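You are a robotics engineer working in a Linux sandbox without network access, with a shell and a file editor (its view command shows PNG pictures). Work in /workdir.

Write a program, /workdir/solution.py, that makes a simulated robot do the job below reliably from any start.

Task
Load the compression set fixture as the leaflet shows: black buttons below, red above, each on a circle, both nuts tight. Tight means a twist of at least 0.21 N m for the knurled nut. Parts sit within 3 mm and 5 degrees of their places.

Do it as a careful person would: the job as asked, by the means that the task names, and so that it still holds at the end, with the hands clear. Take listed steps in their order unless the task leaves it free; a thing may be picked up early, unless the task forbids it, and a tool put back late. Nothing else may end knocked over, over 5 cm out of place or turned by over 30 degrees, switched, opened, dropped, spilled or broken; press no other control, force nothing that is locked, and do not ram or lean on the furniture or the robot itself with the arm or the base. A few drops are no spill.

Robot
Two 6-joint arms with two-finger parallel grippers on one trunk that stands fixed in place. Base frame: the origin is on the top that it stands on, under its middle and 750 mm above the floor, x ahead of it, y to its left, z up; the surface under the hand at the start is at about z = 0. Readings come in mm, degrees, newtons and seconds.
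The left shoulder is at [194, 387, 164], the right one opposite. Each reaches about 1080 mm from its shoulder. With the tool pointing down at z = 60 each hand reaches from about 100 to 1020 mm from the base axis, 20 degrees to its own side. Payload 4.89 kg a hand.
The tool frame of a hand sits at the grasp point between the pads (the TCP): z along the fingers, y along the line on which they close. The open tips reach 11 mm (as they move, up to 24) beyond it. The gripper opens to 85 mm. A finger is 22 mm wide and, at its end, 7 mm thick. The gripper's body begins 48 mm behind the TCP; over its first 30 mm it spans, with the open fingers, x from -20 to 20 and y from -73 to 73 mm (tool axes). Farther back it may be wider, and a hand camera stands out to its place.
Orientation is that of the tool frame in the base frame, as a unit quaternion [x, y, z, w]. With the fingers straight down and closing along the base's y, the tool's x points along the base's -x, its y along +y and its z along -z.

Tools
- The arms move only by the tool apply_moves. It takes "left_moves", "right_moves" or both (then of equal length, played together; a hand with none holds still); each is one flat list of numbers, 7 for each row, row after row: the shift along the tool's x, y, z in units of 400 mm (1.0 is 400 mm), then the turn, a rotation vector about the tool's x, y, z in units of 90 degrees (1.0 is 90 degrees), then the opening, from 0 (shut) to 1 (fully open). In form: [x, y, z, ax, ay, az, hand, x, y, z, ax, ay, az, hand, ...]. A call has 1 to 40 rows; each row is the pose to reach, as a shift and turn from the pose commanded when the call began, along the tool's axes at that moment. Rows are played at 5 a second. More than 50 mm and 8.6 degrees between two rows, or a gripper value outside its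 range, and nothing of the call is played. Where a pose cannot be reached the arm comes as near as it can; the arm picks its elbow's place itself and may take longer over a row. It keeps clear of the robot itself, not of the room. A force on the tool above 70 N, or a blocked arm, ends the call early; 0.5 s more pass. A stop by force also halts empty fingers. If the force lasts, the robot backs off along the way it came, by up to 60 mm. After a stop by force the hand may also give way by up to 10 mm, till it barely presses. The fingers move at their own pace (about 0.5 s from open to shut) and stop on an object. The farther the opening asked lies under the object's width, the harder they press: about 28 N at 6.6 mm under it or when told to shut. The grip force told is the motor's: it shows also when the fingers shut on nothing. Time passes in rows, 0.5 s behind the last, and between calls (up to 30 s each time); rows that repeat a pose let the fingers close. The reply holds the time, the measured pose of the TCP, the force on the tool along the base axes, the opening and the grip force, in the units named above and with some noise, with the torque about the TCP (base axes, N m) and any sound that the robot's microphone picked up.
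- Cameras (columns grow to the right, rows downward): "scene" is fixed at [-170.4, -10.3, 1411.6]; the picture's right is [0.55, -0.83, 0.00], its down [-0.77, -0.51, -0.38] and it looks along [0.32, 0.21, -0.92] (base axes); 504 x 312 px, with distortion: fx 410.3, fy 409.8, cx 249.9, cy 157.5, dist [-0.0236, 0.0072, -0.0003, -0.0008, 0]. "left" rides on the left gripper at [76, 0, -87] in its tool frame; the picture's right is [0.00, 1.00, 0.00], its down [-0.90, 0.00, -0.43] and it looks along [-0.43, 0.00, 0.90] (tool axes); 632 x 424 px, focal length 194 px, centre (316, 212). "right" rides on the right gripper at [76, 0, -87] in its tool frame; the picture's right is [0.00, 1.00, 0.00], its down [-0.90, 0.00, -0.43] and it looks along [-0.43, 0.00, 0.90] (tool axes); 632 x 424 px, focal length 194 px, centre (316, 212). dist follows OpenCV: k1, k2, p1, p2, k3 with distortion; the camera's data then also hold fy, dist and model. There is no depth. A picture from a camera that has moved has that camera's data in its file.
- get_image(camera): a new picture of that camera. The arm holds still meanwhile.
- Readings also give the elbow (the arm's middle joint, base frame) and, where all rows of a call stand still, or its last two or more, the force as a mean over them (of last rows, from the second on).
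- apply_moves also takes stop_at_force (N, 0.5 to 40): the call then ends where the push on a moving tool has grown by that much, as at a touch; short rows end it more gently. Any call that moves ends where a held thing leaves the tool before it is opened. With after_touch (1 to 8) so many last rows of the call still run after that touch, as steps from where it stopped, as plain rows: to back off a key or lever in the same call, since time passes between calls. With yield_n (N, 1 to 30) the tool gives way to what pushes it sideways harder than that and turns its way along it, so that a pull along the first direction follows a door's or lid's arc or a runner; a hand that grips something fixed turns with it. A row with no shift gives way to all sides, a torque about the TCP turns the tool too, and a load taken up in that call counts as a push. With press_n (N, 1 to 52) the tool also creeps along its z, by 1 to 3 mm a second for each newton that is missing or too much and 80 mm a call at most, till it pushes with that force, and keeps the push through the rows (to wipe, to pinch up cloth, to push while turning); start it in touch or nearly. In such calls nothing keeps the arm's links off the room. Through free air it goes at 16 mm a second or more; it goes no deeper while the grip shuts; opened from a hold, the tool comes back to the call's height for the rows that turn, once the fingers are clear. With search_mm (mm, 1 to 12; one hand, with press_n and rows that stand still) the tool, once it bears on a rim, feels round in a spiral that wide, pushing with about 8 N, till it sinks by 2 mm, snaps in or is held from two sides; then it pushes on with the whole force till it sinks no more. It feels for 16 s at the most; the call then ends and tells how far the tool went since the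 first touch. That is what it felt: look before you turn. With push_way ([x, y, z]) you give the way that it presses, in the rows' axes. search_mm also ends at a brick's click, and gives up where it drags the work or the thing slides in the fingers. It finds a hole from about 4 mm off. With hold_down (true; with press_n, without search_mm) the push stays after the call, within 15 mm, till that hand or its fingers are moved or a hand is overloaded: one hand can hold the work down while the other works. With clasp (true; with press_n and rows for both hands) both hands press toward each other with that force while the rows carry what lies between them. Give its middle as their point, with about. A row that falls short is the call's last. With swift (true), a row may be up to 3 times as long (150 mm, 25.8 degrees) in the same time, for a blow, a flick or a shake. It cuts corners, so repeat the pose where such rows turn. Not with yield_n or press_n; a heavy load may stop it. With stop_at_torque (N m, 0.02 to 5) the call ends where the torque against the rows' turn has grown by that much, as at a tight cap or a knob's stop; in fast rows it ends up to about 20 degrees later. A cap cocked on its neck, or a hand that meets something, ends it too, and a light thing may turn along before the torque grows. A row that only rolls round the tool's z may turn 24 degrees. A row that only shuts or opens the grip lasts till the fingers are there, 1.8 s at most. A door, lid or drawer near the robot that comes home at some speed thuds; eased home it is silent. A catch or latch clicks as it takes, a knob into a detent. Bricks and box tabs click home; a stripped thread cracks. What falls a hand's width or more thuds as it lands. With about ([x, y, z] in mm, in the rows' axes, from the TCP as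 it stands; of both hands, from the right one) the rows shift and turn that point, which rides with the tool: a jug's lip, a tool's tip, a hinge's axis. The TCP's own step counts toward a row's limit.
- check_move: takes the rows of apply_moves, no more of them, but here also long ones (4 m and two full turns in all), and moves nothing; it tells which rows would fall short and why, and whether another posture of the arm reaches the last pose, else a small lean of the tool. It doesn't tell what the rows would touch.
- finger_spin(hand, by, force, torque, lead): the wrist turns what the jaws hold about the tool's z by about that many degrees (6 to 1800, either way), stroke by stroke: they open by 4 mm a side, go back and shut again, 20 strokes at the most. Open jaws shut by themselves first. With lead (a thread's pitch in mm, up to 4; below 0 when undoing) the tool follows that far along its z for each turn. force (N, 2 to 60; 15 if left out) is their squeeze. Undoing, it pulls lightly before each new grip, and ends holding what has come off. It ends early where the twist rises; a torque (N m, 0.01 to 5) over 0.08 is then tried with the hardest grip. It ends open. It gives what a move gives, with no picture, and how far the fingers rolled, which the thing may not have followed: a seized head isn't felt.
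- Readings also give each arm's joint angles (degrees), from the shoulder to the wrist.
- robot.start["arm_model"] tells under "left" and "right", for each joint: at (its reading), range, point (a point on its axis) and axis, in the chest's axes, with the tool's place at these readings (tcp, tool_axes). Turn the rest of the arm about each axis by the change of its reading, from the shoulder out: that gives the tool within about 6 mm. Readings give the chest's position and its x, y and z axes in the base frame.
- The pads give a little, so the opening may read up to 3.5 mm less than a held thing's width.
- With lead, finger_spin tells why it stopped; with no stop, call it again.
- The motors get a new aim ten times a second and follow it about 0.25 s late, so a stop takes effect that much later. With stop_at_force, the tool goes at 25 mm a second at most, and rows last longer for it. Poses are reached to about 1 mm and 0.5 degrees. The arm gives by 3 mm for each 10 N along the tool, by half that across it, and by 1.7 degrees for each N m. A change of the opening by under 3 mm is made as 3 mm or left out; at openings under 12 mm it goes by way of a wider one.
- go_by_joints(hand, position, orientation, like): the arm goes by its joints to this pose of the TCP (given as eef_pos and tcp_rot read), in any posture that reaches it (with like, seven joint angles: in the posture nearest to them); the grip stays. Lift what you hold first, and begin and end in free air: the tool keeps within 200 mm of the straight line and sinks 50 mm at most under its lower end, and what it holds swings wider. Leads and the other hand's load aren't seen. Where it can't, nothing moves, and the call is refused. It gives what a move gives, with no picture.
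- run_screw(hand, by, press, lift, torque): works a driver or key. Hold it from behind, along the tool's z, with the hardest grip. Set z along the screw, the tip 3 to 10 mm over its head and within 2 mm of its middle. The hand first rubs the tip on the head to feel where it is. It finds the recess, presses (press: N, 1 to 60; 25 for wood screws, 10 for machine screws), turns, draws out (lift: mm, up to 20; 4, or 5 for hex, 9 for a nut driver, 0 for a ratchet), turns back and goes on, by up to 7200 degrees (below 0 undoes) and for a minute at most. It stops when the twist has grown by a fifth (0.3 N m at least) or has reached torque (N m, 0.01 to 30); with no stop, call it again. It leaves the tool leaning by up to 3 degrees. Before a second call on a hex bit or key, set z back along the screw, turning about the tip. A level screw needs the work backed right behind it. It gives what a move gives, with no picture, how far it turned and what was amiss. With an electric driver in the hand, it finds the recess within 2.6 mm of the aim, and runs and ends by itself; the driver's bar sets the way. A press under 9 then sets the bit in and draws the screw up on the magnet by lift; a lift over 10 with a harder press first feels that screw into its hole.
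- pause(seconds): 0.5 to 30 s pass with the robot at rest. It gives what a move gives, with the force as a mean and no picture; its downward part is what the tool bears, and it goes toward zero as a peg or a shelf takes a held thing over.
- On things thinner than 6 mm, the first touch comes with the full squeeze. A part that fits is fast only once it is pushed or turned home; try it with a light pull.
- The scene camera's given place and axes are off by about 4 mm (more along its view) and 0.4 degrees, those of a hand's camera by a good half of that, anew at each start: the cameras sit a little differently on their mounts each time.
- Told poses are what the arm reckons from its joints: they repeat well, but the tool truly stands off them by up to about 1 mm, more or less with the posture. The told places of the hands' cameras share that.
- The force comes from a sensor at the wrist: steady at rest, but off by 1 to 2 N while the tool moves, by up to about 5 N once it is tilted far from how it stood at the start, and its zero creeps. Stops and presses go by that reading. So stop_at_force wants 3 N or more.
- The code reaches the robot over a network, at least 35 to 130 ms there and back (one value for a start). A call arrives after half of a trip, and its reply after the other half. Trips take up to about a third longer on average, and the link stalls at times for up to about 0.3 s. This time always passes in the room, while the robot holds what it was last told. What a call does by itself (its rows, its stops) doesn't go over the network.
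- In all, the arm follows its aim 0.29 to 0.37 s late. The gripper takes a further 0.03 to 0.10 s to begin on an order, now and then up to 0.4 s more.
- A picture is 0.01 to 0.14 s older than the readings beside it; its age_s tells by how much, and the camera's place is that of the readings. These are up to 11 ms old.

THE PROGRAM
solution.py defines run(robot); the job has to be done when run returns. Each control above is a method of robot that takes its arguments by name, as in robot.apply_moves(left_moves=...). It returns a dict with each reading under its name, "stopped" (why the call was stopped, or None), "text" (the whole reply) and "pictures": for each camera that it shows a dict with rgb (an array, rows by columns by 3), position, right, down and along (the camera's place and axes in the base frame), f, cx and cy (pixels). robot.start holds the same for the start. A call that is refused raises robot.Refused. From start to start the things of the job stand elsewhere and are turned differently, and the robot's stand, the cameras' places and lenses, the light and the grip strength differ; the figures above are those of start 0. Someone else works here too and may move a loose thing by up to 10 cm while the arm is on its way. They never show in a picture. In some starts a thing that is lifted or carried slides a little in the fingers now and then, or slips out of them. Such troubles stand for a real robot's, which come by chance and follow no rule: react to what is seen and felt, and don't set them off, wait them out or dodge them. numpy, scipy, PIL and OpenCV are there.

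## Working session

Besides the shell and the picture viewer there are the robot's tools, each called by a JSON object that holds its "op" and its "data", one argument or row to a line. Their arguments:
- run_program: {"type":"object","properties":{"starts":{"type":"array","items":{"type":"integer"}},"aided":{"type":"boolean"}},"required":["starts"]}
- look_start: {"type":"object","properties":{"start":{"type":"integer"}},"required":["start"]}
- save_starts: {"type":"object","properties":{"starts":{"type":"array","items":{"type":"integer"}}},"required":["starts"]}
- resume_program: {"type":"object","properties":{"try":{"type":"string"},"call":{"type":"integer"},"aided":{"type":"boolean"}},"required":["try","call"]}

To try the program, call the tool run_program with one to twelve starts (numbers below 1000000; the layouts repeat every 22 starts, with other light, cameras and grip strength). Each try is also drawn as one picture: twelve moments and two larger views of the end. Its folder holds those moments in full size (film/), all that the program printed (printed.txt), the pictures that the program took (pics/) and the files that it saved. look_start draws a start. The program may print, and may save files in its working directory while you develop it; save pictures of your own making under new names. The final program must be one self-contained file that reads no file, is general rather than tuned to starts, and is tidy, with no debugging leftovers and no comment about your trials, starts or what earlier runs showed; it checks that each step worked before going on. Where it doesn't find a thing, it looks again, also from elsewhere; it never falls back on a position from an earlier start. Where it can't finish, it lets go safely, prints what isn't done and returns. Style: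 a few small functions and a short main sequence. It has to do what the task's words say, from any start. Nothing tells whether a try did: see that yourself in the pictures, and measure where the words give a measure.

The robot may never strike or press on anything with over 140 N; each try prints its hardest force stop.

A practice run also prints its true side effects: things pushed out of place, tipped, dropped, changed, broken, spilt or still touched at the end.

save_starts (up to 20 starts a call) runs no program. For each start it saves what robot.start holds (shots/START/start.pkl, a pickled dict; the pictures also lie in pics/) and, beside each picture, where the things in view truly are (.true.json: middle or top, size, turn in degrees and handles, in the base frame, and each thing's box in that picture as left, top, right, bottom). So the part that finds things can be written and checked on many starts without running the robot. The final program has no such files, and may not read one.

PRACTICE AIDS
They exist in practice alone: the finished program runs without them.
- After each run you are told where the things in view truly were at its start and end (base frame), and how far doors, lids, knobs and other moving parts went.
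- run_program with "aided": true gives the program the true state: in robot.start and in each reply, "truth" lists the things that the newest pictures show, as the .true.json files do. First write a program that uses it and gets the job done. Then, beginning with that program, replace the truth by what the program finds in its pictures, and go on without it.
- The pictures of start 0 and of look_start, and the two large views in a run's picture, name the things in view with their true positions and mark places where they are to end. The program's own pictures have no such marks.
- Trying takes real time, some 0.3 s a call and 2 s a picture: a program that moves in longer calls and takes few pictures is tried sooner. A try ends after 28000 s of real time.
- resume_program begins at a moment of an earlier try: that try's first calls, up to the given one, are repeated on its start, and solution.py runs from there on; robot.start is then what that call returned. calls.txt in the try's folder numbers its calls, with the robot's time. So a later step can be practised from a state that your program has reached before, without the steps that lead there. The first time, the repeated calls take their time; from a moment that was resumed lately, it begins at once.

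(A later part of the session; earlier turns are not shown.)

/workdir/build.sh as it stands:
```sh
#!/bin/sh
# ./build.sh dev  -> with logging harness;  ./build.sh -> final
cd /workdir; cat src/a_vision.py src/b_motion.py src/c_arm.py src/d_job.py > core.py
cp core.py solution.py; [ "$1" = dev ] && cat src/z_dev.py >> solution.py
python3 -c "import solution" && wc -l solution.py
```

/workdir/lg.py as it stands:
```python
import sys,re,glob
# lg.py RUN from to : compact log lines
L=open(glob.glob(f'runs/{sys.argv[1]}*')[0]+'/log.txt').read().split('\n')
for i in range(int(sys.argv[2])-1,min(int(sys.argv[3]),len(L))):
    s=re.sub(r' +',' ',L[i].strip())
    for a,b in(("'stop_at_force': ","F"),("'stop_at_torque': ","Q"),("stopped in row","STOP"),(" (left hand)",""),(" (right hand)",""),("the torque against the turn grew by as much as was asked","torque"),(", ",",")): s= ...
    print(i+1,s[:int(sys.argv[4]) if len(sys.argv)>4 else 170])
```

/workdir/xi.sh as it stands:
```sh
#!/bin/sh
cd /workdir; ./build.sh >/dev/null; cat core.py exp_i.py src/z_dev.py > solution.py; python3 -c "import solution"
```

```bash
cd /workdir && cat src/a_vision.py
```

```text
"""Loads the compression set fixture: rings, black buttons, platen, rings, red buttons, platen, nuts.

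Lengths are in mm and angles in degrees, in the base frame unless a comment says otherwise.
"""
from collections import Counter
from contextlib import suppress
from copy import copy
from dataclasses import dataclass, replace
from functools import cache, partial
from itertools import chain, combinations, islice, product

import cv2
import numpy as np
from scipy import ndimage
from scipy.spatial.transform import Rotation

# ---------------------------------------------------------------- the kit

# Pins, tubes and shells belong to the neighbouring kit; the latter two must not pass for rings and nuts.
WIDTH = {"ring": 24.0, "black": 29.0, "red": 29.0, "nut": 32.0, "platen": 50.0, "base": 80.0,
         "stud": 10.0, "rail": 96.0, "tube": 19.0, "shell": 36.0, "pins": 340.0}
HEIGHT = {"ring": 9.4, "black": 12.5, "red": 12.5, "nut": 18.0, "platen": 8.0, "base": 17.0,
          "stud": 68.0, "rail": 14.0, "tube": 24.0, "shell": 24.0, "pins": 105.0}
LENGTH = {"platen": 188.0, "base": 200.0, "rail": 14.0, "pins": 100.0}
BUTTONS, BRASS = ("black", "red"), ("ring", "tube")
UPRIGHT, ON_EDGE, TURNED_OVER = 0, 90, 180
KNURL = (6.0, 17.0)  # from where to where a nut has its full width
CIRCLES, CIRCLE_RADIUS = (-40.0, 0.0, 40.0), 16.15
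STUDS, PITCH = (-76.0, 76.0), 1.5
LEAFLET_WIDTH, LEAFLET_DEPTH, LEAFLET_HEIGHT, LEAFLET_SLOPE = 420.0, 193.0, 265.0, 63.0
UP = np.array([0.0, 0.0, 1.0])


@dataclass(eq=False)
class Thing:
    """A part, given by the middle of its underside; a leaflet, by the middle of its front edge."""
    kind: str
    foot: np.ndarray
    yaw: float = 0.0
    score: float = 1.0
    tilt: int = UPRIGHT  # on its edge, a round part has its axis along yaw

    @property
    def height(self):
        return (WIDTH if self.tilt == ON_EDGE else HEIGHT)[self.kind]

    @property
    def top(self):
        return self.foot + self.height * UP

    @property
    def oblong(self):
        return self.kind in LENGTH or self.tilt == ON_EDGE

    def moved(self, shift):
        return replace(self, foot=self.foot + shift)


def direction(yaw):
    a = np.radians(yaw)
    return np.stack([np.cos(a), np.sin(a), 0 * a], -1)


def bearing(v):
    return np.degrees(np.arctan2(v[..., 1], v[..., 0]))


def wrap(angle, period=360):
    return (angle + period / 2) % period - period / 2


def flat(v):
    return np.hypot(v[..., 0], v[..., 1])


def turn(rotvec):
    return Rotation.from_rotvec(rotvec, degrees=True).as_matrix()


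def outside(*gaps):
    """Distance to a body, from the gaps to its faces."""
    return np.linalg.norm(np.maximum(gaps, 0), axis=0) + np.minimum(np.max(gaps, 0), 0)


# ---------------------------------------------------------------- pictures

class View:
    """A hand camera's picture; mount is the camera's correction (shift, turn) in its own axes.

    The camera's place is reckoned from the TCP, so that what it sees shares the arm's own error.
    """
    FINGER_ROW, FROM_TCP = 228, np.array([0.0, -31.2, -111.2])

    def __init__(self, picture, tcp, opening, mount):
        self.picture, self.tcp, self.opening = picture, tcp, opening
        self.remount(mount)
        r, g, b = np.moveaxis(picture["rgb"].astype(np.float32) + 12, -1, 0)
        table = [np.median(c[:self.FINGER_ROW]) for c in (r, g, r / g, g / b)]
        self.grey = (r + g + b) / (3 * table[1])
        self.yellow = np.log(g / b / table[3])
        redness = np.log(r / g / table[2])
        dark = np.clip(1.6 * (0.85 - r / table[0]), 0, 1) * np.clip(2 - 5 * np.maximum(redness, self.yellow), 0, 1)
        brass = np.clip(2.2 * self.yellow, 0, 1) * np.clip(2.5 - 6 * redness, 0, 1)
        self.likeness = {"black": dark, "nut": dark, "shell": dark, "ring": brass, "tube": brass,
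                         "red": np.clip(1.4 * redness, 0, 1)}

    def with_glare(self):
        """The same view for brass parts alone, which look white where they mirror a lamp."""
        around = cv2.medianBlur(self.picture["rgb"].astype(np.uint8), 71) + 12.0
        lighter = np.log((self.picture["rgb"] + 12.0) / around).max(2)
        view = copy(self)
        view.likeness = dict.fromkeys(BRASS, np.minimum(self.likeness["ring"] + np.maximum(3 * lighter - 0.1, 0), 0.7))
        return view

    def remount(self, mount):
        axes = np.column_stack([self.picture[k] for k in ("right", "down", "along")])
        self.eye = self.tcp + axes @ (self.FROM_TCP + mount[:3])
        self.axes = axes @ turn(mount[3:])

    def pixels(self, points):
        q = (points - self.eye) @ self.axes
        centre = np.array([self.picture["cx"], self.picture["cy"]]) - 0.5
        return q[..., :2] / np.maximum(q[..., 2:], 1) * self.picture["f"] + centre

    def sample(self, image, points):
        uv = self.pixels(points)
        return ndimage.map_coordinates(image, [uv[..., 1], uv[..., 0]], order=1, mode="nearest")

    def shows(self, points):
        """Whether points lie in the part of the picture that the fingers leave free."""
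        u, v = np.moveaxis(self.pixels(points), -1, 0)
        side = abs(u - self.picture["cx"])
        free = self.FINGER_ROW + 0.55 * np.maximum(side - 100, 0) + 90 * (side < 0.75 * self.opening - 8)
        return (side < self.picture["cx"] - 2) & (v > 1) & (v < free)

    def grid(self, z, step):
        """A level grid of points under the camera."""
        half = 1.3 * max(self.eye[2] - z, 150)
        span = np.arange(-half, half, step)
        x, y = np.meshgrid(self.eye[0] + span, self.eye[1] + span, indexing="ij")
        return np.stack([x, y, np.full_like(x, z)], -1)

    def pixel_size(self, point):
        return np.linalg.norm(point - self.eye) / self.picture["f"]


def peaks(score, size, least):
    found = np.argwhere((score == ndimage.maximum_filter(score, size)) & (score > least))
    return sorted(map(tuple, found), key=lambda at: -score[at])


def trace(view, image, points, normals, reach, line=False, axis=UP):
    """Looks along the normals for a falling edge or a dark line.

    Gives each offset, its contrast, and how the offset changes with a shift of its point.
    """
    steps = np.linspace(-reach, reach, 41)
    pitch, pixel = steps[1] - steps[0], view.pixel_size(points.mean(0))
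    profile = view.sample(image, points[:, None] + steps[:, None] * normals[:, None])
    sigma = 0.7 * pixel / pitch
    response = ndimage.gaussian_filter1d(profile - profile.mean(1, keepdims=True), sigma,
                                         order=2 if line else 1, mode="nearest")
    response *= sigma ** 2 / profile.mean(1, keepdims=True) if line else -sigma
    best = response[:, 1:-1].argmax(1) + 1
    low, mid, high = (response[np.arange(len(best)), best + k] for k in (-1, 0, 1))
    offset = steps[best] + pitch * np.clip(0.5 * (high - low) / np.maximum(2 * mid - low - high, 1e-9), -1, 1)
    slope = np.cross(np.cross(axis, normals), points - view.eye)
    return offset, mid, slope / np.sum(slope * normals, 1, keepdims=True)


def robust_solve(rows, values, spread, noise, prior=0.0):
    """Least squares that ignores outliers; the unknowns are expected within spread of prior."""
    x = np.zeros(rows.shape[1])
    stiffness = (noise / np.asarray(spread, float)) ** 2
    for scale in (8, 4, 2, 1, 1, 1):
        weighted = rows.T / (1 + ((rows @ x - values) / (scale * noise)) ** 2) ** 2
        x = np.linalg.solve(weighted @ rows + np.diag(stiffness), weighted @ values + stiffness * prior)
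    return x, np.abs(rows @ x - values)


def merge(things, distance):
    """Joins sightings of the same thing: the best one gives the place, and their scores add up."""
    joined = []
    for thing in sorted(things, key=lambda t: -t.score):
        twin = next((t for t in joined if t.kind == thing.kind and flat(t.foot - thing.foot) < distance), None)
        if twin:
            twin.score += thing.score
        else:
            joined.append(thing)
    return [t for t in joined if not any(o.score > t.score and flat(o.foot - t.foot) < distance for o in joined)]


# ---------------------------------------------------------------- round parts

def fit_round(view, kind, foot):
    """Fits the outline of an upright part near foot; gives None unless it looks like its kind."""
    normals = direction(np.arange(0, 360, 7.5))
    pixel = view.pixel_size(foot)
    radius = WIDTH[kind] / 2 - 0.4 * pixel  # the bright table bleeds over an edge
    low, high = KNURL if kind == "nut" else (0, HEIGHT[kind])
    for reach in (8, 4, 1.5 + 1.5 * pixel):
        points = foot + radius * normals
        points[:, 2] += np.where(np.sum((points - view.eye) * normals, 1) > 0, high, low)
        offset, contrast, _ = trace(view, view.likeness[kind], points, normals, reach)
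        seen = (contrast > 0.025) & view.shows(points)
        x, miss = robust_solve(np.c_[normals[:, :2], np.ones(len(normals))][seen], offset[seen], [9, 9, 0.3], 0.5)
        foot = foot + [x[0], x[1], 0]
    support = np.sum(miss < 0.4 + 0.4 * pixel) / len(normals)
    thing = Thing(kind, foot, score=(support - 0.5) / pixel / (1 + x[2] ** 2))
    return judge_face(view, thing) if support > 0.68 and -1.25 < x[2] < 0.6 + 0.25 * pixel else None


def judge_face(view, thing):
    """The part, if its face is that of its kind; buttons carry white lettering unless they are turned over."""
    def face(image, radii):
        return view.sample(image, thing.top + np.array(radii)[:, None, None] * direction(np.arange(0, 360, 15)))

    radius = WIDTH[thing.kind] / 2
    rim = [0.7 * radius, 0.8 * radius]
    lettering = np.percentile(face(view.grey, [2, 4, 6, 8]), 85) - np.median(face(view.grey, rim))
    fits = np.percentile(face(view.likeness[thing.kind], rim), 30) > (0.3 if thing.kind in ("black", "nut") else 0.15)
    if thing.kind in BRASS and thing.foot[2] == 0:  # higher up, a stud may fill the hole
        hole, inner, outer = np.log(np.median(face(view.grey, [0.2 * radius, 0.6 * radius, 0.8 * radius]), 1))
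        thin_walled = inner < outer - 0.18
        fits &= abs(hole - outer) > 0.06 and thin_walled == (thing.kind == "tube")
        thing.score *= 3 if thin_walled else 1
    if thing.kind in BUTTONS and lettering < 0.15:
        thing.tilt = TURNED_OVER
    if thing.kind == "black" and lettering < 0.3:
        thing.score *= 0.4
    return thing if fits and (thing.kind != "nut" or lettering < 0.3) else None


def blobs(view, kind, z):
    """Points at height z where the picture shows a spot of about the kind's colour and size."""
    step = 2.0
    grid = view.grid(z, step)
    plan, sigma = view.sample(view.likeness[kind], grid), WIDTH[kind] / 3.5 / step
    blob = ndimage.gaussian_filter(plan, sigma) - ndimage.gaussian_filter(plan, 1.6 * sigma)
    return [grid[at] for at in peaks(blob * view.shows(grid), 7, 0.03 if kind == "ring" else 0.08)[:30]]


def find_rounds(view, z=0.0):
    """All buttons, rings and nuts that the picture shows lying flat at height z."""
    found = [fit_round(view, kind, spot - 7 * UP) for view in (view, view.with_glare())
             for kind in view.likeness for spot in blobs(view, kind, z + 7)]
    return merge([t for t in found if t], 12)


def fit_on_edge(view, kind, middle):
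    """A round part on its edge with about that middle; score tells how well its outline matches."""
    window = np.moveaxis(np.mgrid[-34:35, -34:35, 0:1], 0, -1)[:, :, 0]
    plan = view.sample(view.likeness[kind], middle + window).astype(np.float32)
    sight = (middle - view.eye) / np.linalg.norm(middle - view.eye)
    rays, fits = window[8:-8, 8:-8] + np.linspace(-24, 24, 25)[:, None, None, None] * sight, []
    for yaw in range(0, 180, 5):
        along, across, up = np.moveaxis(rays @ turn(yaw * UP), -1, 0)
        miss = outside(abs(along) - HEIGHT[kind] / 2, np.hypot(across, up) - WIDTH[kind] / 2).min(0)
        match = cv2.matchTemplate(plan, np.clip(0.3 - miss / 2, 0, 1).astype(np.float32), cv2.TM_CCOEFF_NORMED)
        shift = np.array(np.unravel_index(match.argmax(), match.shape)) - 8
        fits.append(Thing(kind, np.r_[middle[:2] + shift, 0], yaw, match.max(), ON_EDGE))
    return max(fits, key=lambda fit: fit.score)


def creep(view, button):
    """How far a button between two plates stands from its place, by the dark arc of its near side."""
    normals = direction(bearing(view.eye - button.foot) + np.arange(-85, 86, 5))
    darkness, shift = -np.log(view.picture["rgb"][..., 1] + 12.0), np.zeros(3)
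    for reach in (6, 4, 3):
        points = button.foot + shift + WIDTH[button.kind] / 2 * normals
        offset, _, _ = trace(view, darkness, points, normals, reach)
        shift[:2] += robust_solve(normals[:, :2], offset, [9, 9], 0.5)[0]
    return shift


# ---------------------------------------------------------------- base and platens

def trace_circles(view, middle, axes, reach):
    """Measures the three printed circles against a plate's pose: points, offsets, slopes."""
    normals = np.tile(direction(np.arange(0, 360, 6)), (3, 1)) @ axes.T
    points = middle + np.repeat(CIRCLES, 60)[:, None] * axes[:, 0] + CIRCLE_RADIUS * normals
    offset, contrast, slope = trace(view, view.grey, points, normals, reach, line=True, axis=axes[:, 2])
    seen = contrast > 0.008
    return points[seen], offset[seen], slope[seen]


def rigid_rows(points, slope, pivot):
    return np.c_[slope, np.radians(np.cross(points - pivot, slope))]


def fit_circles(view, middle, axes, lift=0.01, lean=0.001, reaches=(3.5, 2.5, 2.5)):
    """Refines a plate's pose; lift and lean are how freely it may rise and tilt. Also gives the share seen."""
    for reach in reaches:
        points, offset, slope = trace_circles(view, middle, axes, reach)
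        x, miss = robust_solve(rigid_rows(points, slope, middle), offset, [5, 5, lift, lean, lean, 5], 0.3)
        middle, axes = middle + x[:3], turn(x[3:]) @ axes
    return middle, axes, np.sum(miss < 0.45 * view.pixel_size(middle)) / 180


def side_contrast(view, middle, axes, kind):
    """How clearly a plate's two long edges show where they would be for that kind."""
    along = middle + np.linspace(-90, 90, 37)[:, None] * axes[:, 0]
    total = 0
    for side in (-axes[:, 1], axes[:, 1]):
        inner, outer = (along + (WIDTH[kind] / 2 + d) * side for d in (-2, 2))
        total += np.median(sum(abs(view.sample(i, inner) - view.sample(i, outer)) for i in (view.grey, view.yellow)))
    return total


def find_plates(view, z=20.0):
    """The bare base and platens with their tops near height z, by their rows of three circles."""
    grid = view.grid(z, 1.0)
    plan = np.log(view.sample(view.grey, grid))
    lines = np.clip(cv2.morphologyEx(cv2.GaussianBlur(plan, (0, 0), 0.7), cv2.MORPH_BLACKHAT, np.ones((6, 6))), 0, 0.1)
    gap = np.abs(np.hypot(*np.mgrid[-22:23, -22:23]) - CIRCLE_RADIUS)
    on, off = gap < 1.2, (gap > 3) & (gap < 5.5)
    score = cv2.filter2D(lines, -1, on / on.sum() - off / off.sum()) * view.shows(grid)
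    centres = np.array([grid[at] for at in peaks(score, 21, 0.02)[:30]]).reshape(-1, 3)
    found = []
    for i, j in np.argwhere(np.triu(np.abs(flat(centres[:, None] - centres) - 2 * CIRCLES[2]) < 5)):
        middle, axes = (centres[i] + centres[j]) / 2, turn(bearing(centres[j] - centres[i]) * UP)
        middle, axes, support = fit_circles(view, middle, axes, lift=5, lean=2)
        if support > 0.77 and axes[2, 2] > 0.985:  # the platen that is drawn on the leaflet slopes
            kind = max(("base", "platen"), key=lambda k: side_contrast(view, middle, axes, k))
            trust = support / view.pixel_size(middle)
            found.append(Thing(kind, middle - HEIGHT[kind] * UP, bearing(axes[:, 0]), trust))
    return merge(found, 25)


def adjust_camera(views, plate):
    """Solves for the camera's mount and a plate's place together, from pictures at several yaws."""
    mount, middle, yaw = np.zeros(6), plate.top, plate.yaw
    for reach in (7, 5, 3, 2.5, 2.5):
        rows, offsets = [], []
        for view in views:
            view.remount(mount)
            points, offset, slope = trace_circles(view, middle, turn(yaw * UP), reach)
            camera = -rigid_rows(points, slope, view.eye) @ np.kron(np.eye(2), view.axes)
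            rows.append(np.c_[camera, rigid_rows(points, slope, middle)[:, [0, 1, 5]]])
            offsets.append(offset)
        x, miss = robust_solve(np.vstack(rows), np.hstack(offsets), [0.7] * 3 + [0.1] * 3 + [9] * 3, 0.3,
                               np.r_[-mount, 0, 0, 0])
        mount, middle, yaw = mount + x[:6], middle + [x[6], x[7], 0], yaw + x[8]
    found = Thing(plate.kind, middle - HEIGHT[plate.kind] * UP, yaw)
    return (mount, found) if np.sum(miss < 0.45) > 90 * len(views) else None


# ---------------------------------------------------------------- the table

TABLE_STEP = 3.0
TABLE = np.stack(np.meshgrid(np.arange(0, 660, TABLE_STEP), np.arange(-600, 900, TABLE_STEP), [0.0],
                             indexing="ij"), -1)[:, :, 0]


def find_leaflets(views):
    """The standing leaflets, by the long straight edge where the yellowish table meets white card."""
    votes, count = 0, 0
    for view in views:
        near, far = TABLE - [7, 0, 0], TABLE + [4, 0, 0]
        paler = view.sample(view.yellow, near) - view.sample(view.yellow, far)
        plain = (view.sample(view.grey, far) > 0.5) & (view.sample(view.yellow, near) < 0.2)
        shown = view.shows(far) & view.shows(near)
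        votes, count = votes + shown * (np.clip(paler / 0.06, -1, 1) * plain - 0.4), count + shown
    edge = (votes / np.maximum(count, 1)).astype(np.float32)
    yaws = np.arange(-20, 20.1, 1.0)
    offsets = np.moveaxis(np.mgrid[-30:31, -75:76, 0:1], 0, -1)[:, :, 0] * TABLE_STEP
    scores = []
    for yaw in yaws:
        line = np.exp(-(offsets @ direction(yaw) / 4) ** 2) * (abs(offsets @ direction(yaw + 90)) < LEAFLET_WIDTH / 2)
        scores.append(cv2.filter2D(edge, -1, line / line.sum(), borderType=cv2.BORDER_CONSTANT))
    best, which = np.max(scores, 0), np.argmax(scores, 0)
    found = merge([Thing("leaflet", TABLE[at], yaws[which[at]], best[at]) for at in peaks(best, 31, 0.17)], 300)
    return [align_sides(views, leaflet) for leaflet in found]


def align_sides(views, leaflet):
    """Shifts a leaflet along its front edge to where its two sloping sides show."""
    across, slope = direction(leaflet.yaw + 90), np.radians(LEAFLET_SLOPE)
    rising = np.cos(slope) * direction(leaflet.yaw) + np.sin(slope) * UP
    shifts, total = np.arange(-60, 60.0), 0
    for side in (-across, across):
        edge = leaflet.foot + LEAFLET_WIDTH / 2 * side + np.arange(5, 280, 8)[:, None] * rising
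        edges = edge + shifts[:, None, None] * across
        for view in views:
            step = abs(view.sample(view.grey, edges + 2 * side) - view.sample(view.grey, edges - 2 * side))
            tint = view.sample(view.yellow, edges + 3 * side) - view.sample(view.yellow, edges - 3 * side)
            total += np.sum((np.minimum(step, 0.08) + np.clip(tint, -0.1, 0.1)) * view.shows(edge), 1)
    return Thing("leaflet", leaflet.foot + shifts[np.argmax(total)] * across, leaflet.yaw, leaflet.score)


def find_clutter(views, parts):
    """For each cell of the table, the distance to the nearest thing on it that is not one of parts."""
    least = np.full(TABLE.shape[:2], 2.0)
    for view in views:
        odd = view.sample(np.max(list(view.likeness.values()), 0), TABLE + 6 * UP)
        shown = view.shows(TABLE + 6 * UP) & (flat(TABLE - view.eye) < view.eye[2])
        least = np.where(shown, np.minimum(least, odd), least)
    taken = (least > 0.5) & (least < 2)
    for part in parts:
        taken &= flat(TABLE - part.foot) > WIDTH[part.kind] / 2 + 9
    return ndimage.distance_transform_edt(~ndimage.binary_opening(taken, np.ones((2, 2)))) * TABLE_STEP
```

```bash
cd /workdir && ./xi.sh
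```

```text
(no output)
```

{"op": "run_program", "data": {
  "starts": [241,41,29,30,33,60],
  "aided": true
}}

```text
start 241: the program ran to its end; ended at 2629 s after 1633 calls; force stops 0; side effects: none; picture: runs/054_start241/film.png
truly, at the start (base frame, mm): fixture base middle [290.0, 245.0, 34.0], turned -90.0 degrees; set button middle [180.0, 77.0, 6.0], turned 99.0 degrees; set button middle [160.0, 313.0, 6.0], turned 48.0 degrees; set button middle [349.0, 85.0, 6.0], turned 3.0 degrees; spacer ring middle [468.0, 287.0, 5.0], turned -62.0 degrees; spacer ring middle [270.0, 112.0, 5.0], turned -146.0 degrees; platen middle [332.0, 507.0, 18.0], turned -91.0 degrees; set button middle [400.0, 238.0, 6.0], turned -35.0 degrees; set button middle [372.0, 311.0, 6.0], turned -149.0 degrees; set button middle [303.0, -52.0, 6.0], turned 47.0 degrees; spacer ring middle [271.0, 408.0, 5.0], turned -9.0 degrees; spacer ring middle [419.0, 136.0, 5.0], turned 64.0 degrees; platen middle [428.0, 506.0, 18.0], turned -91.0 degrees; knurled nut middle [265.0, 41.0, 9.0], turned -71.0 degrees; knurled nut middle [191.0, 448.0, 9.0], turned -137.0 degrees; leaflet middle [612.0, 197.0, 133.0], turned -90.0 degrees
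truly, at the end (base frame, mm): fixture base middle [290.0, 245.0, 34.0], turned -90.0 degrees; spacer ring middle [347.0, -367.0, 12.0], turned -89.0 degrees; platen middle [290.0, 244.0, 54.0], turned -90.0 degrees; platen middle [290.0, 245.0, 33.0], turned 90.0 degrees; knurled nut middle [290.0, 169.0, 74.0], turned -123.0 degrees; knurled nut middle [290.0, 321.0, 75.0], turned -75.0 degrees; guide pin middle [415.0, -326.0, 50.0], turned -90.0 degrees; core pin middle [415.0, -378.0, 26.0], turned -90.0 degrees; leaflet middle [599.0, -460.0, 133.0], turned -90.0 degrees; rubber charge middle [380.0, -240.0, 6.0], turned -85.0 degrees; core pin middle [415.0, -430.0, 26.0], turned -90.0 degrees; inner tube middle [310.0, -265.0, 12.0], turned -90.0 degrees; pin block middle [415.0, -430.0, 10.0], turned -90.0 degrees; inner tube middle [310.0, -197.0, 12.0], turned -90.0 degrees; rubber charge middle [380.0, -152.0, 6.0], turned -94.0 degrees; core pin middle [415.0, -482.0, 26.0], turned -90.0 degrees
FAILED 7 no ring lay within easy reach
loaded 14 sim 2629s calls 1633 pics 416 real 2430s

start 41: the program ran to its end; ended at 1162 s after 737 calls; force stops 0; side effects: none; picture: runs/054_start41/film.png
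truly, at the start (base frame, mm): fixture base middle [290.0, 345.0, 34.0], turned -90.0 degrees; set button middle [125.0, 320.0, 6.0], turned 176.0 degrees; set button middle [370.0, 262.0, 6.0], turned -60.0 degrees; set button middle [135.0, 196.0, 6.0], turned -105.0 degrees; spacer ring middle [468.0, 350.0, 5.0], turned -166.0 degrees; spacer ring middle [522.0, 12.0, 5.0], turned -97.0 degrees; platen middle [291.0, 643.0, 18.0], turned -109.0 degrees; set button middle [299.0, 61.0, 6.0], turned 109.0 degrees; set button middle [388.0, 138.0, 6.0], turned -60.0 degrees; set button middle [348.0, 87.0, 6.0], turned -88.0 degrees; spacer ring middle [162.0, 371.0, 5.0], turned 158.0 degrees; spacer ring middle [128.0, 98.0, 5.0], turned -100.0 degrees; platen middle [382.0, 612.0, 18.0], turned -109.0 degrees; knurled nut middle [316.0, 177.0, 9.0], turned -111.0 degrees; knurled nut middle [409.0, 425.0, 9.0], turned 17.0 degrees; inner tube middle [310.0, -29.0, 12.0], turned -90.0 degrees
truly, at the end (base frame, mm): fixture base middle [290.0, 345.0, 34.0], turned -90.0 degrees; spacer ring middle [291.0, 269.0, 22.0], turned 132.0 degrees; platen middle [290.0, 345.0, 33.0], turned -89.0 degrees; spacer ring middle [291.0, 269.0, 42.0], turned -39.0 degrees; platen middle [290.0, 345.0, 54.0], turned -89.0 degrees; knurled nut middle [289.0, 421.0, 75.0], turned -120.0 degrees; knurled nut middle [290.0, 269.0, 74.0], turned -17.0 degrees; guide pin middle [415.0, -226.0, 50.0], turned -90.0 degrees; leaflet middle [599.0, -360.0, 133.0], turned -90.0 degrees; core pin middle [415.0, -278.0, 26.0], turned -90.0 degrees; core pin middle [415.0, -330.0, 26.0], turned -90.0 degrees; guide pin middle [415.0, -434.0, 50.0], turned -90.0 degrees; core pin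 middle [415.0, -382.0, 26.0], turned -90.0 degrees; pin block middle [415.0, -330.0, 10.0], turned -90.0 degrees; mould base middle [290.0, -330.0, 12.0], turned -90.0 degrees; rubber charge middle [380.0, -140.0, 6.0], turned -85.0 degrees
loaded 14 sim 1162s calls 737 pics 113 real 1195s

start 29: the program ran to its end; ended at 1095 s after 677 calls; force stops 0; side effects: none; picture: runs/054_start29/film.png
truly, at the start (base frame, mm): fixture base middle [306.0, 402.0, 34.0], turned 25.0 degrees; set button middle [579.0, 130.0, 6.0], turned 159.0 degrees; set button middle [199.0, 105.0, 6.0], turned -176.0 degrees; set button middle [341.0, 135.0, 6.0], turned -167.0 degrees; spacer ring middle [575.0, 56.0, 5.0], turned -102.0 degrees; spacer ring middle [356.0, 205.0, 5.0], turned -133.0 degrees; platen middle [254.0, 638.0, 18.0], turned -96.0 degrees; set button middle [396.0, 54.0, 6.0], turned -82.0 degrees; set button middle [148.0, 361.0, 6.0], turned -95.0 degrees; set button middle [291.0, 30.0, 6.0], turned -89.0 degrees; spacer ring middle [448.0, 51.0, 5.0], turned -61.0 degrees; spacer ring middle [200.0, 49.0, 5.0], turned -31.0 degrees; platen middle [350.0, 628.0, 18.0], turned -96.0 degrees; knurled nut middle [421.0, 528.0, 9.0], turned 11.0 degrees; knurled nut middle [266.0, 241.0, 9.0], turned -23.0 degrees; rubber charge middle [380.0, -52.0, 6.0], turned -94.0 degrees
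truly, at the end (base frame, mm): fixture base middle [306.0, 402.0, 34.0], turned 25.0 degrees; platen middle [306.0, 402.0, 33.0], turned -155.0 degrees; platen middle [306.0, 401.0, 54.0], turned -155.0 degrees; knurled nut middle [237.0, 369.0, 75.0], turned -71.0 degrees; knurled nut middle [375.0, 434.0, 74.0], turned -16.0 degrees; guide pin middle [415.0, -226.0, 50.0], turned -90.0 degrees; leaflet middle [599.0, -360.0, 133.0], turned -90.0 degrees; core pin middle [415.0, -278.0, 26.0], turned -90.0 degrees; core pin middle [415.0, -330.0, 26.0], turned -90.0 degrees; guide pin middle [415.0, -434.0, 50.0], turned -90.0 degrees; core pin middle [415.0, -382.0, 26.0], turned -90.0 degrees; pin block middle [415.0, -330.0, 10.0], turned -90.0 degrees; mould base middle [290.0, -330.0, 12.0], turned -90.0 degrees; rubber charge middle [380.0, -140.0, 6.0], turned -85.0 degrees; inner tube middle [310.0, -165.0, 12.0], turned -90.0 degrees; inner tube middle [310.0, -97.0, 12.0], turned -90.0 degrees
loaded 14 sim 1095s calls 677 pics 103 real 1162s

start 30: the program ran to its end; ended at 1099 s after 719 calls; force stops 0; side effects: none; picture: runs/054_start30/film.png
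truly, at the start (base frame, mm): fixture base middle [138.0, 194.0, 34.0], turned 13.0 degrees; set button middle [448.0, 186.0, 6.0], turned -99.0 degrees; set button middle [235.0, 65.0, 6.0], turned -131.0 degrees; set button middle [114.0, 88.0, 6.0], turned 92.0 degrees; spacer ring middle [425.0, 261.0, 5.0], turned 73.0 degrees; spacer ring middle [147.0, 31.0, 5.0], turned 85.0 degrees; platen middle [205.0, 420.0, 18.0], turned -82.0 degrees; set button middle [311.0, 61.0, 6.0], turned 136.0 degrees; set button middle [583.0, 12.0, 6.0], turned 131.0 degrees; set button middle [224.0, -41.0, 6.0], turned -80.0 degrees; spacer ring middle [451.0, 9.0, 5.0], turned 121.0 degrees; spacer ring middle [352.0, 240.0, 5.0], turned 76.0 degrees; platen middle [300.0, 433.0, 18.0], turned -82.0 degrees; knurled nut middle [409.0, 419.0, 9.0], turned 30.0 degrees; knurled nut middle [348.0, 143.0, 9.0], turned 75.0 degrees; leaflet middle [611.0, 268.0, 133.0], turned -90.0 degrees
truly, at the end (base frame, mm): fixture base middle [138.0, 194.0, 34.0], turned 13.0 degrees; set button middle [176.0, 203.0, 23.0], turned -86.0 degrees; set button middle [138.0, 193.0, 23.0], turned -73.0 degrees; set button middle [99.0, 186.0, 23.0], turned 30.0 degrees; spacer ring middle [64.0, 178.0, 42.0], turned -176.0 degrees; platen middle [137.0, 194.0, 54.0], turned 13.0 degrees; set button middle [177.0, 203.0, 43.0], turned 68.0 degrees; set button middle [99.0, 186.0, 43.0], turned 140.0 degrees; set button middle [137.0, 195.0, 43.0], turned 40.0 degrees; spacer ring middle [212.0, 211.0, 22.0], turned 88.0 degrees; spacer ring middle [212.0, 211.0, 42.0], turned 30.0 degrees; platen middle [138.0, 194.0, 33.0], turned -167.0 degrees; knurled nut middle [64.0, 177.0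, 75.0], turned -65.0 degrees; knurled nut middle [212.0, 211.0, 74.0], turned -121.0 degrees; guide pin middle [415.0, -326.0, 50.0], turned -90.0 degrees; core pin middle [415.0, -378.0, 26.0], turned -90.0 degrees
loaded 14 sim 1099s calls 719 pics 114 real 1185s

start 33: the program ran to its end; ended at 1375 s after 855 calls; force stops 0; side effects: none; picture: runs/054_start33/film.png
truly, at the start (base frame, mm): fixture base middle [250.0, 276.0, 34.0], turned -169.0 degrees; set button middle [235.0, 381.0, 6.0], turned -152.0 degrees; set button middle [368.0, 179.0, 6.0], turned -117.0 degrees; set button middle [256.0, 63.0, 6.0], turned -77.0 degrees; spacer ring middle [392.0, 405.0, 5.0], turned 49.0 degrees; spacer ring middle [394.0, 265.0, 5.0], turned -70.0 degrees; platen middle [253.0, 604.0, 18.0], turned -76.0 degrees; set button middle [476.0, 72.0, 6.0], turned -49.0 degrees; set button middle [405.0, 100.0, 6.0], turned 14.0 degrees; set button middle [311.0, 141.0, 6.0], turned 114.0 degrees; spacer ring middle [627.0, 207.0, 5.0], turned -30.0 degrees; spacer ring middle [303.0, 365.0, 5.0], turned -70.0 degrees; platen middle [346.0, 628.0, 18.0], turned -76.0 degrees; knurled nut middle [273.0, 439.0, 9.0], turned -128.0 degrees; knurled nut middle [460.0, 228.0, 9.0], turned -108.0 degrees; rubber charge middle [380.0, -52.0, 6.0], turned -94.0 degrees
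truly, at the end (base frame, mm): fixture base middle [250.0, 276.0, 34.0], turned -169.0 degrees; platen middle [251.0, 275.0, 54.0], turned 11.0 degrees; spacer ring middle [303.0, 359.0, 5.0], turned -67.0 degrees; platen middle [250.0, 276.0, 33.0], turned -169.0 degrees; knurled nut middle [175.0, 261.0, 74.0], turned 125.0 degrees; knurled nut middle [325.0, 290.0, 75.0], turned 130.0 degrees; guide pin middle [415.0, -226.0, 50.0], turned -90.0 degrees; leaflet middle [599.0, -360.0, 133.0], turned -90.0 degrees; core pin middle [415.0, -278.0, 26.0], turned -90.0 degrees; core pin middle [415.0, -330.0, 26.0], turned -90.0 degrees; guide pin middle [415.0, -434.0, 50.0], turned -90.0 degrees; core pin middle [415.0, -382.0, 26.0], turned -90.0 degrees; pin block middle [415.0, -330.0, 10.0], turned -90.0 degrees; mould base middle [290.0, -330.0, 12.0], turned -90.0 degrees; rubber charge middle [380.0, -140.0, 6.0], turned -85.0 degrees; inner tube middle [310.0, -165.0, 12.0], turned -90.0 degrees
FAILED 7 no ring lay within easy reach
loaded 14 sim 1375s calls 855 pics 155 real 1348s

start 60: the program ran to its end; ended at 1461 s after 899 calls; force stops 0; side effects: none; picture: runs/054_start60/film.png
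truly, at the start (base frame, mm): fixture base middle [290.0, 245.0, 34.0], turned -90.0 degrees; set button middle [441.0, 150.0, 6.0], turned -31.0 degrees; set button middle [452.0, 48.0, 6.0], turned 94.0 degrees; set button middle [169.0, -34.0, 6.0], turned -88.0 degrees; spacer ring middle [219.0, 79.0, 5.0], turned 28.0 degrees; platen middle [306.0, 508.0, 18.0], turned -78.0 degrees; set button middle [402.0, 256.0, 6.0], turned -26.0 degrees; set button middle [310.0, 72.0, 6.0], turned 180.0 degrees; set button middle [151.0, 199.0, 6.0], turned 130.0 degrees; spacer ring middle [416.0, 373.0, 5.0], turned 93.0 degrees; spacer ring middle [99.0, -50.0, 5.0], turned 130.0 degrees; platen middle [400.0, 528.0, 18.0], turned -78.0 degrees; knurled nut middle [224.0, 21.0, 9.0], turned -58.0 degrees; knurled nut middle [539.0, -24.0, 9.0], turned -167.0 degrees; plate rest middle [353.0, 518.0, 7.0], turned -78.0 degrees; rubber charge middle [380.0, -152.0, 6.0], turned -94.0 degrees
truly, at the end (base frame, mm): fixture base middle [290.0, 245.0, 34.0], turned -90.0 degrees; platen middle [290.0, 246.0, 54.0], turned 90.0 degrees; spacer ring middle [290.0, 169.0, 42.0], turned 106.0 degrees; platen middle [291.0, 246.0, 33.0], turned 90.0 degrees; knurled nut middle [290.0, 321.0, 75.0], turned -10.0 degrees; knurled nut middle [290.0, 169.0, 74.0], turned 157.0 degrees; guide pin middle [415.0, -326.0, 50.0], turned -90.0 degrees; core pin middle [415.0, -378.0, 26.0], turned -90.0 degrees; leaflet middle [599.0, -460.0, 133.0], turned -90.0 degrees; rubber charge middle [380.0, -240.0, 6.0], turned -85.0 degrees; core pin middle [415.0, -430.0, 26.0], turned -90.0 degrees; inner tube middle [310.0, -265.0, 12.0], turned -90.0 degrees; pin block middle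 [415.0, -430.0, 10.0], turned -90.0 degrees; inner tube middle [310.0, -197.0, 12.0], turned -90.0 degrees; rubber charge middle [380.0, -152.0, 6.0], turned -94.0 degrees; core pin middle [415.0, -482.0, 26.0], turned -90.0 degrees
loaded 14 sim 1461s calls 899 pics 121 real 1419s
```

```bash
cd /workdir; ./build.sh; python3 t53.py 054 | cut -c1-260; grep -l leant runs/054*/log.txt
```

```text
1518 solution.py
##### runs/054_start241

76 ring [442 259 125] ring[450, 221, 5]t180 S
142 ring [419 135  66] ring[290, 169, 22]t180
245 black [181  77 125] ring[289, 169, 22]t180
313 black [159 313  65] ring[289, 169, 22]t180
428 ring [271 112  65] ring[289, 169, 22]t180 ring[347, -367, 12]t90 S | lay within easy  S | lay within easy  S | lay within easy  S R | is not where it  S R | did not stay in  | lay within easy  S | is not where it  S | lay within easy  S | lay within easy  
1967 red [400 237  65] ring[289, 169, 22]t180 ring[347, -367, 12]t90
2021 red [304 -53  65] ring[289, 169, 22]t180 ring[347, -367, 12]t90
2083 red [372 310  65] ring[289, 169, 22]t180 ring[347, -367, 12]t90
2191 nut [266  41 125] ring[289, 169, 22]t180 ring[347, -367, 12]t90
2275 nut [252 393 144] ring[289, 169, 22]t180 ring[347, -367, 12]t90 nut[299, 436, 9]t180 | did not stay in 
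##### runs/054_start29

73 ring [357 205  65] ring[367, 169, 5]t180
138 ring [449  50  66] ring[367, 169, 5]t180
200 black [295 326 125] ring[367, 169, 5]t180
258 black [340 210 125] ring[367, 169, 5]t180
315 black [579 129  65] ring[367, 169, 5]t180
430 ring [367 168  66] ring[374, 171, 5]t180 | did not stay in 
515 ring [216  40 125] ring[374, 434, 42]t180
578 red [291  30  65] ring[374, 434, 42]t180
690 red [228 359 135] ring[374, 434, 42]t180 button[209, 336, 6]t180 | did not stay in 
888 nut [408 490 142] ring[374, 434, 42]t180
1027 nut [285 363 159]
##### runs/054_start30

77 ring [363 229 125] S | did not stay in 
161 ring [157  25  66]
223 black [205 141 125] button[217, 141, 15]t90
326 black [224 105  65]
390 black [114  88  65]
503 ring [352 240 125]
566 ring [231 213 132] ring[162, 200, 42]t180
629 red [311  61  65] ring[64, 178, 42]t180
687 red [189  95 135] ring[64, 178, 42]t180 button[279, 178, 15]t90 S
797 red [548  22 220] ring[64, 177, 42]t180 | cannot be reache | lies too near th
991 nut [348 144  65] ring[64, 178, 42]t180 nut[345, 162, 16]t90
1114 nut [230 148 138] ring[64, 178, 42]t180
##### runs/054_start33

77 ring [392 405 125]
139 ring [224 232 125]
202 black [257  62  65] button[244, 40, 6]t180
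309 black [239  74  65] button[243, 71, 6]t180
421 black [236 381  65] | is not where it  R
611 ring [310 366  66] S | lay within easy  | lay within easy  | lay within easy  | lay within easy  | lay within easy  | lay within easy  | lay within easy  | lay within easy  | lay within easy  | lay within easy  | lay within easy  **FAILED@747**
765 red [477  72  65] | did not stay in 
841 red [363 163 131] S
938 red [311 141  65] | the seat of a pl | did not stay in  platen[259, 231, 106]t12
1130 nut [460 228  65] nut[508, 206, 9]t180 | is not where it 
1293 nut [250 382 220]
##### runs/054_start41

77 ring [468 351 125]
145 ring [444 302 125] S
211 black [370 262  65]
269 black [140 179 125] S button[335, 358, 99]t11
345 black [131 311  66] button[247, 345, 99]t12
471 ring [127  98 125]
536 ring [171 365  66]
598 red [388 138 125]
702 red [299  61  65]
765 red [306 276 137] button[421, 221, 6]t180
931 nut [409 426  65] nut[456, 436, 9]t180
1067 nut [332 247 137] nut[351, 279, 16]t90
##### runs/054_start60
 | did not stay in 
95 ring [219  80 125]
158 ring [473 422 125] ring[324, 280, 98]t12
229 black [427 154 125] button[397, 138, 15]t90
330 black [359 180 125] button[357, 225, 15]t90
437 black [405 180  65]
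539 ring [486 423  65]
645 red [185 205 129] button[189, 131, 15]t90
704 red [308 142 132]
900 red [404 227  66]
1010 nut [254  70 140] nut[277, 129, 9]t180
1151 nut [322 208 148] nut[362, 261, 16]t90 | did not stay in  S
```

```bash
cd /workdir; cmp solution.py core.py && echo "solution = final build of src"; python3 lg.py 054_start33 596 750 190
```

```text
solution = final build of src
596 < hover [309.98 366.75 25.47 195. 0. 0. ]
597 > look_closely right ring[303.22 364.94 0. ]y0.0
598 #397 pic 68
599 > find_on_edge ring 0.90 -> ()
600 #399 t638 r22 [313.1,342.7,125.0] [49.5 -0.2 -0.5] F [0.1,0.8,0.0] T [-0.12,-0.03,-0.02] w 34.9 0.0
601 #400 t643 r22 [314.9,321.8,120.4] [-75.2 0.1 -0.1] F [-0.2,0.2,0.1] T [-0.03,-0.05,0.0] w 34.9 0.1
602 #401 pic 69
603 < look_closely ring[303.39 364.17 0. ]y0.0
604 > hover right ([310.15 365.98 25.47 195. 0. 0. ])
605 #403 t649 r22 [312.2,344.8,124.9] [70.3 0.1 -0.3] F [0.1,-0.6,0.0] T [0.1,-0.03,0.0] w 34.9 0.0
606 #404 t654 r22 [310.1,366.4,105.1] [-164.9 -0.2 -0.1] F [-0.2,-0.3,0.8] T [0.03,-0.05,0.0] w 34.9 0.0
607 < hover [310.15 365.98 25.47 195. 0. 0. ]
608 #405 t655 r4 [310.1,366.0,52.0] [-165.1 -0.2 -0.1] F [0.1,0.1,0.4] T [-0.01,-0.02,0.01] w 34.9 0.0
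609 #406 t658 r8 {F8} [310.1,366.1,25.6] [-165.1 0.2 0. ] F [-0.4,0.1,0.0] T [-0.01,-0.07,0.0] w 34.9 0.0
610 #407 t659 r4 [310.1,366.1,25.8] [-165.1 0.2 0. ] F [-0.6,0.4,0.2] T [-0.05,-0.1,0.0] w 23.9 39.5
611 ===== DROP ring near [310. 366. 66. 195. 0. 0.]
612 #408 t662 r7 [309.7,365.9,105.1] [-165.1 0.2 0. ] F [-0.9,0.1,-0.3] T [-0.02,-0.14,-0.02] w 0.0 32.4
613 #409 t663 r1 [309.7,365.9,105.1] [-165.1 0.2 0. ] F [-0.8,0.4,-0.1] T [-0.06,-0.13,-0.03] w 0.0 32.5
614 !! TROUBLE a ring did not stay in the hand
615 > regroup
616 #410 t665 r4 [309.7,365.9,105.1] [-165.1 0.2 0. ] F [-0.8,0.6,-0.5] T [-0.08,-0.13,-0.04] w 10.7 0.0
617 #411 t666 r4 [309.9,365.9,170.1] [-165.1 0.2 0. ] F [0.0,0.2,-0.2] T [-0.02,-0.04,-0.01] w 10.7 0.1
618 #412 pic 70
619 > find_on_edge ring 0.90 -> ()
620 < regroup None
621 > fetch (ring,76.00,37.50)
622 > search ring
623 #413 pic 71
624 > find_on_edge ring 0.90 -> ()
625 > find_on_edge ring 0.70 -> (ring[307.22 361.4 0. ]y55.0T90s0.82)
626 #415 t673 r22 [316.9,341.7,144.9] [42.8 0.5 0.3] F [-0.6,0.2,0.1] T [-0.03,-0.09,0.02] w 10.7 0.2
627 #416 t678 r21 [321.9,322.7,119.8] [-74.9 -0.3 -0. ] F [0.0,0.3,0.3] T [-0.04,-0.04,0.01] w 10.7 0.1
628 #417 pic 72
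629 > find_on_edge ring 0.90 -> ()
630 > find_on_edge ring 0.70 -> (ring[308.31 359.4 0. ]y175.0T90s0.76)
631 #419 t683 r16 [308.8,372.2,125.1] [28.4 -0.4 -0.2] F [0.3,0.3,-0.1] T [-0.03,0.01,0.01] w 10.7 0.0
632 #420 t687 r15 [298.7,409.5,120.2] [105.1 -0.1 0.2] F [-0.3,0.3,0.3] T [-0.05,-0.06,0.01] w 10.7 0.0
633 #421 pic 73
634 > find_on_edge ring 0.90 -> ()
635 > find_on_edge ring 0.70 -> ()
636 #423 t692 r18 [266.4,353.9,119.5] [-164.9 0.1 0. ] F [-0.3,0.1,-0.1] T [0.0,-0.07,0.01] w 10.7 0.0
637 #424 pic 74
638 > find_on_edge ring 0.90 -> ()
639 > find_on_edge ring 0.70 -> ()
640 #426 t696 r16 [316.1,368.8,125.2] [90.9 0.1 -0.1] F [-0.3,-0.1,-0.7] T [0.0,-0.08,0.0] w 10.7 0.0
641 #427 t700 r15 [353.0,378.2,120.1] [15.1 -0. 0.2] F [-0.3,0.2,0.5] T [-0.03,-0.07,0.01] w 10.7 0.0
642 #428 pic 75
643 > find_on_edge ring 0.90 -> ()
644 > find_on_edge ring 0.70 -> ()
645 #430 t705 r13 [303.8,385.2,125.2] [96.2 0.1 0.2] F [0.4,0.3,0.0] T [-0.02,0.01,0.0] w 10.7 0.1
646 #431 t708 r12 [271.0,388.0,119.8] [149.7 -0.1 0. ] F [0.4,-0.1,0.0] T [0.01,0.04,0.01] w 10.7 0.0
647 #432 pic 76
648 > find_on_edge ring 0.90 -> ()
649 > find_on_edge ring 0.70 -> ()
650 #434 t712 r13 [439.6,230.8,237.1] [68.4 -0.4 0.2] F [-0.3,0.3,-0.2] T [-0.05,-0.07,-0.03] w 85.3 0.0
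651 #435 t715 r13 [528.9,80.5,330.9] [ 0.1 0. -0.5] F [-0.3,0.0,0.0] T [0.0,-0.05,0.0] w 85.3 0.1
652 #436 pic 77
653 > find_on_edge ring 0.90 -> (ring[305.32 351.64 0. ]y110.0T90s0.96)
654 < search None
655 > rescue ring -> None
656 !! TROUBLE no ring lay within easy reach
657 > regroup
658 #437 t719 r4 [529.0,80.5,330.9] [ 0.1 0. -0.5] F [-0.1,0.2,0.0] T [-0.02,-0.02,0.0] w 85.3 0.1
659 #438 t720 r3 [529.0,80.5,330.9] [ 0.1 0. -0.5] F [0.0,0.1,0.0] T [-0.01,0.0,0.0] w 85.3 0.1
660 #439 pic 78
661 > find_on_edge ring 0.90 -> (ring[305.42 351.62 0. ]y110.0T90s0.96)
662 < regroup None
663 > fetch (ring,76.00,37.50)
664 > rescue ring -> None
665 !! TROUBLE no ring lay within easy reach
666 > regroup
667 #440 t724 r4 [529.0,80.5,330.9] [ 0.1 0. -0.5] F [0.1,0.1,0.2] T [-0.01,-0.01,0.0] w 85.3 0.0
668 #441 t725 r3 [529.0,80.5,330.9] [ 0.1 0. -0.5] F [0.1,0.4,0.1] T [-0.06,0.01,0.0] w 85.3 0.0
669 #442 pic 79
670 > find_on_edge ring 0.90 -> (ring[305.42 351.62 0. ]y110.0T90s0.96)
671 < regroup None
672 > fetch (ring,76.00,37.50)
673 > rescue ring -> None
674 !! TROUBLE no ring lay within easy reach
675 > regroup
676 #443 t729 r4 [528.9,80.5,330.9] [ 0.1 0. -0.5] F [-0.1,0.2,0.0] T [-0.02,-0.02,0.0] w 85.3 0.0
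677 #444 t730 r3 [528.9,80.5,330.9] [ 0.1 0. -0.5] F [0.0,0.1,-0.2] T [-0.01,-0.02,-0.01] w 85.3 0.1
678 #445 pic 80
679 > find_on_edge ring 0.90 -> (ring[305.32 351.61 0. ]y115.0T90s0.96)
680 < regroup None
681 > fetch (ring,76.00,37.50)
682 > rescue ring -> None
683 !! TROUBLE no ring lay within easy reach
684 > regroup
685 #446 t734 r4 [528.9,80.5,330.9] [ 0.1 0. -0.5] F [-0.3,0.1,0.3] T [-0.01,-0.06,0.0] w 85.3 0.1
686 #447 t735 r3 [528.9,80.5,330.9] [ 0.1 0. -0.5] F [0.0,0.2,-0.3] T [-0.02,-0.01,-0.01] w 85.3 0.1
687 #448 pic 81
688 > find_on_edge ring 0.90 -> (ring[305.32 351.62 0. ]y115.0T90s0.96)
689 < regroup None
690 > fetch (ring,76.00,37.50)
691 > rescue ring -> None
692 !! TROUBLE no ring lay within easy reach
693 > regroup
694 #449 t738 r4 [528.9,80.5,330.9] [ 0.1 0. -0.5] F [-0.2,0.2,-0.2] T [-0.02,-0.03,-0.01] w 85.3 0.1
695 #450 t740 r3 [528.9,80.5,330.9] [ 0.1 0. -0.5] F [-0.3,0.2,-0.2] T [-0.02,-0.06,-0.01] w 85.3 0.1
696 #451 pic 82
697 > find_on_edge ring 0.90 -> (ring[305.32 351.61 0. ]y115.0T90s0.96)
698 < regroup None
699 > fetch (ring,76.00,37.50)
700 > rescue ring -> None
701 !! TROUBLE no ring lay within easy reach
702 > regroup
703 #452 t743 r4 [529.0,80.5,330.9] [ 0.1 0. -0.5] F [-0.2,-0.1,-0.1] T [0.02,-0.03,-0.01] w 85.3 0.1
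704 #453 t744 r3 [529.0,80.5,330.9] [ 0.1 0. -0.5] F [0.0,0.4,-0.1] T [-0.05,-0.01,-0.01] w 85.3 0.1
705 #454 pic 83
706 > find_on_edge ring 0.90 -> (ring[305.42 351.61 0. ]y115.0T90s0.96)
707 < regroup None
708 > fetch (ring,76.00,37.50)
709 > rescue ring -> None
710 !! TROUBLE no ring lay within easy reach
711 > regroup
712 #455 t748 r4 [529.0,80.5,330.9] [ 0.1 0. -0.5] F [-0.2,0.0,-0.1] T [-0.01,-0.04,0.0] w 85.3 0.0
713 #456 t749 r3 [529.0,80.5,330.9] [ 0.1 0. -0.5] F [0.0,0.2,-0.3] T [-0.02,-0.01,-0.01] w 85.3 0.1
714 #457 pic 84
715 > find_on_edge ring 0.90 -> (ring[305.42 351.62 0. ]y115.0T90s0.96)
716 < regroup None
717 > fetch (ring,76.00,37.50)
718 > rescue ring -> None
719 !! TROUBLE no ring lay within easy reach
720 > regroup
721 #458 t753 r4 [528.9,80.5,330.9] [ 0.1 0. -0.5] F [0.2,0.4,0.0] T [-0.05,0.01,-0.01] w 85.3 0.0
722 #459 t754 r3 [528.9,80.5,330.9] [ 0.1 0. -0.5] F [0.0,0.1,0.0] T [-0.02,-0.01,-0.01] w 85.3 0.1
723 #460 pic 85
724 > find_on_edge ring 0.90 -> (ring[305.32 351.62 0. ]y115.0T90s0.96)
725 < regroup None
726 > fetch (ring,76.00,37.50)
727 > rescue ring -> None
728 !! TROUBLE no ring lay within easy reach
729 > regroup
730 #461 t758 r4 [528.9,80.5,330.9] [ 0.1 0. -0.5] F [0.1,0.2,-0.3] T [-0.02,0.0,0.0] w 85.3 0.0
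731 #462 t759 r3 [528.9,80.5,330.9] [ 0.1 0. -0.5] F [-0.1,0.1,-0.2] T [0.0,-0.04,-0.01] w 85.3 0.1
732 #463 pic 86
733 > find_on_edge ring 0.90 -> (ring[305.32 351.62 0. ]y115.0T90s0.96)
734 < regroup None
735 > fetch (ring,76.00,37.50)
736 > rescue ring -> None
737 !! TROUBLE no ring lay within easy reach
738 > regroup
739 #464 t762 r4 [529.0,80.5,330.9] [ 0.1 0. -0.5] F [-0.1,0.1,-0.2] T [-0.01,-0.03,0.0] w 85.3 0.1
740 #465 t764 r3 [528.9,80.5,330.9] [ 0.1 0. -0.5] F [0.1,0.2,0.1] T [-0.03,0.01,0.0] w 85.3 0.0
741 #466 pic 87
742 > find_on_edge ring 0.90 -> (ring[305.32 351.61 0. ]y115.0T90s0.96)
743 < regroup None
744 > fetch (ring,76.00,37.50)
745 > rescue ring -> None
746 !! TROUBLE no ring lay within easy reach
747 FAILED no ring lay within easy reach
748 > regroup
749 #467 t767 r4 [528.9,80.5,330.9] [ 0.1 0. -0.5] F [-0.1,0.4,0.1] T [-0.05,-0.02,0.0] w 85.3 0.0
750 #468 t768 r3 [528.9,80.5,330.9] [ 0.1 0. -0.5] F [-0.1,0.3,-0.1] T [-0.04,-0.03,-0.01] w 85.3 0.0
```

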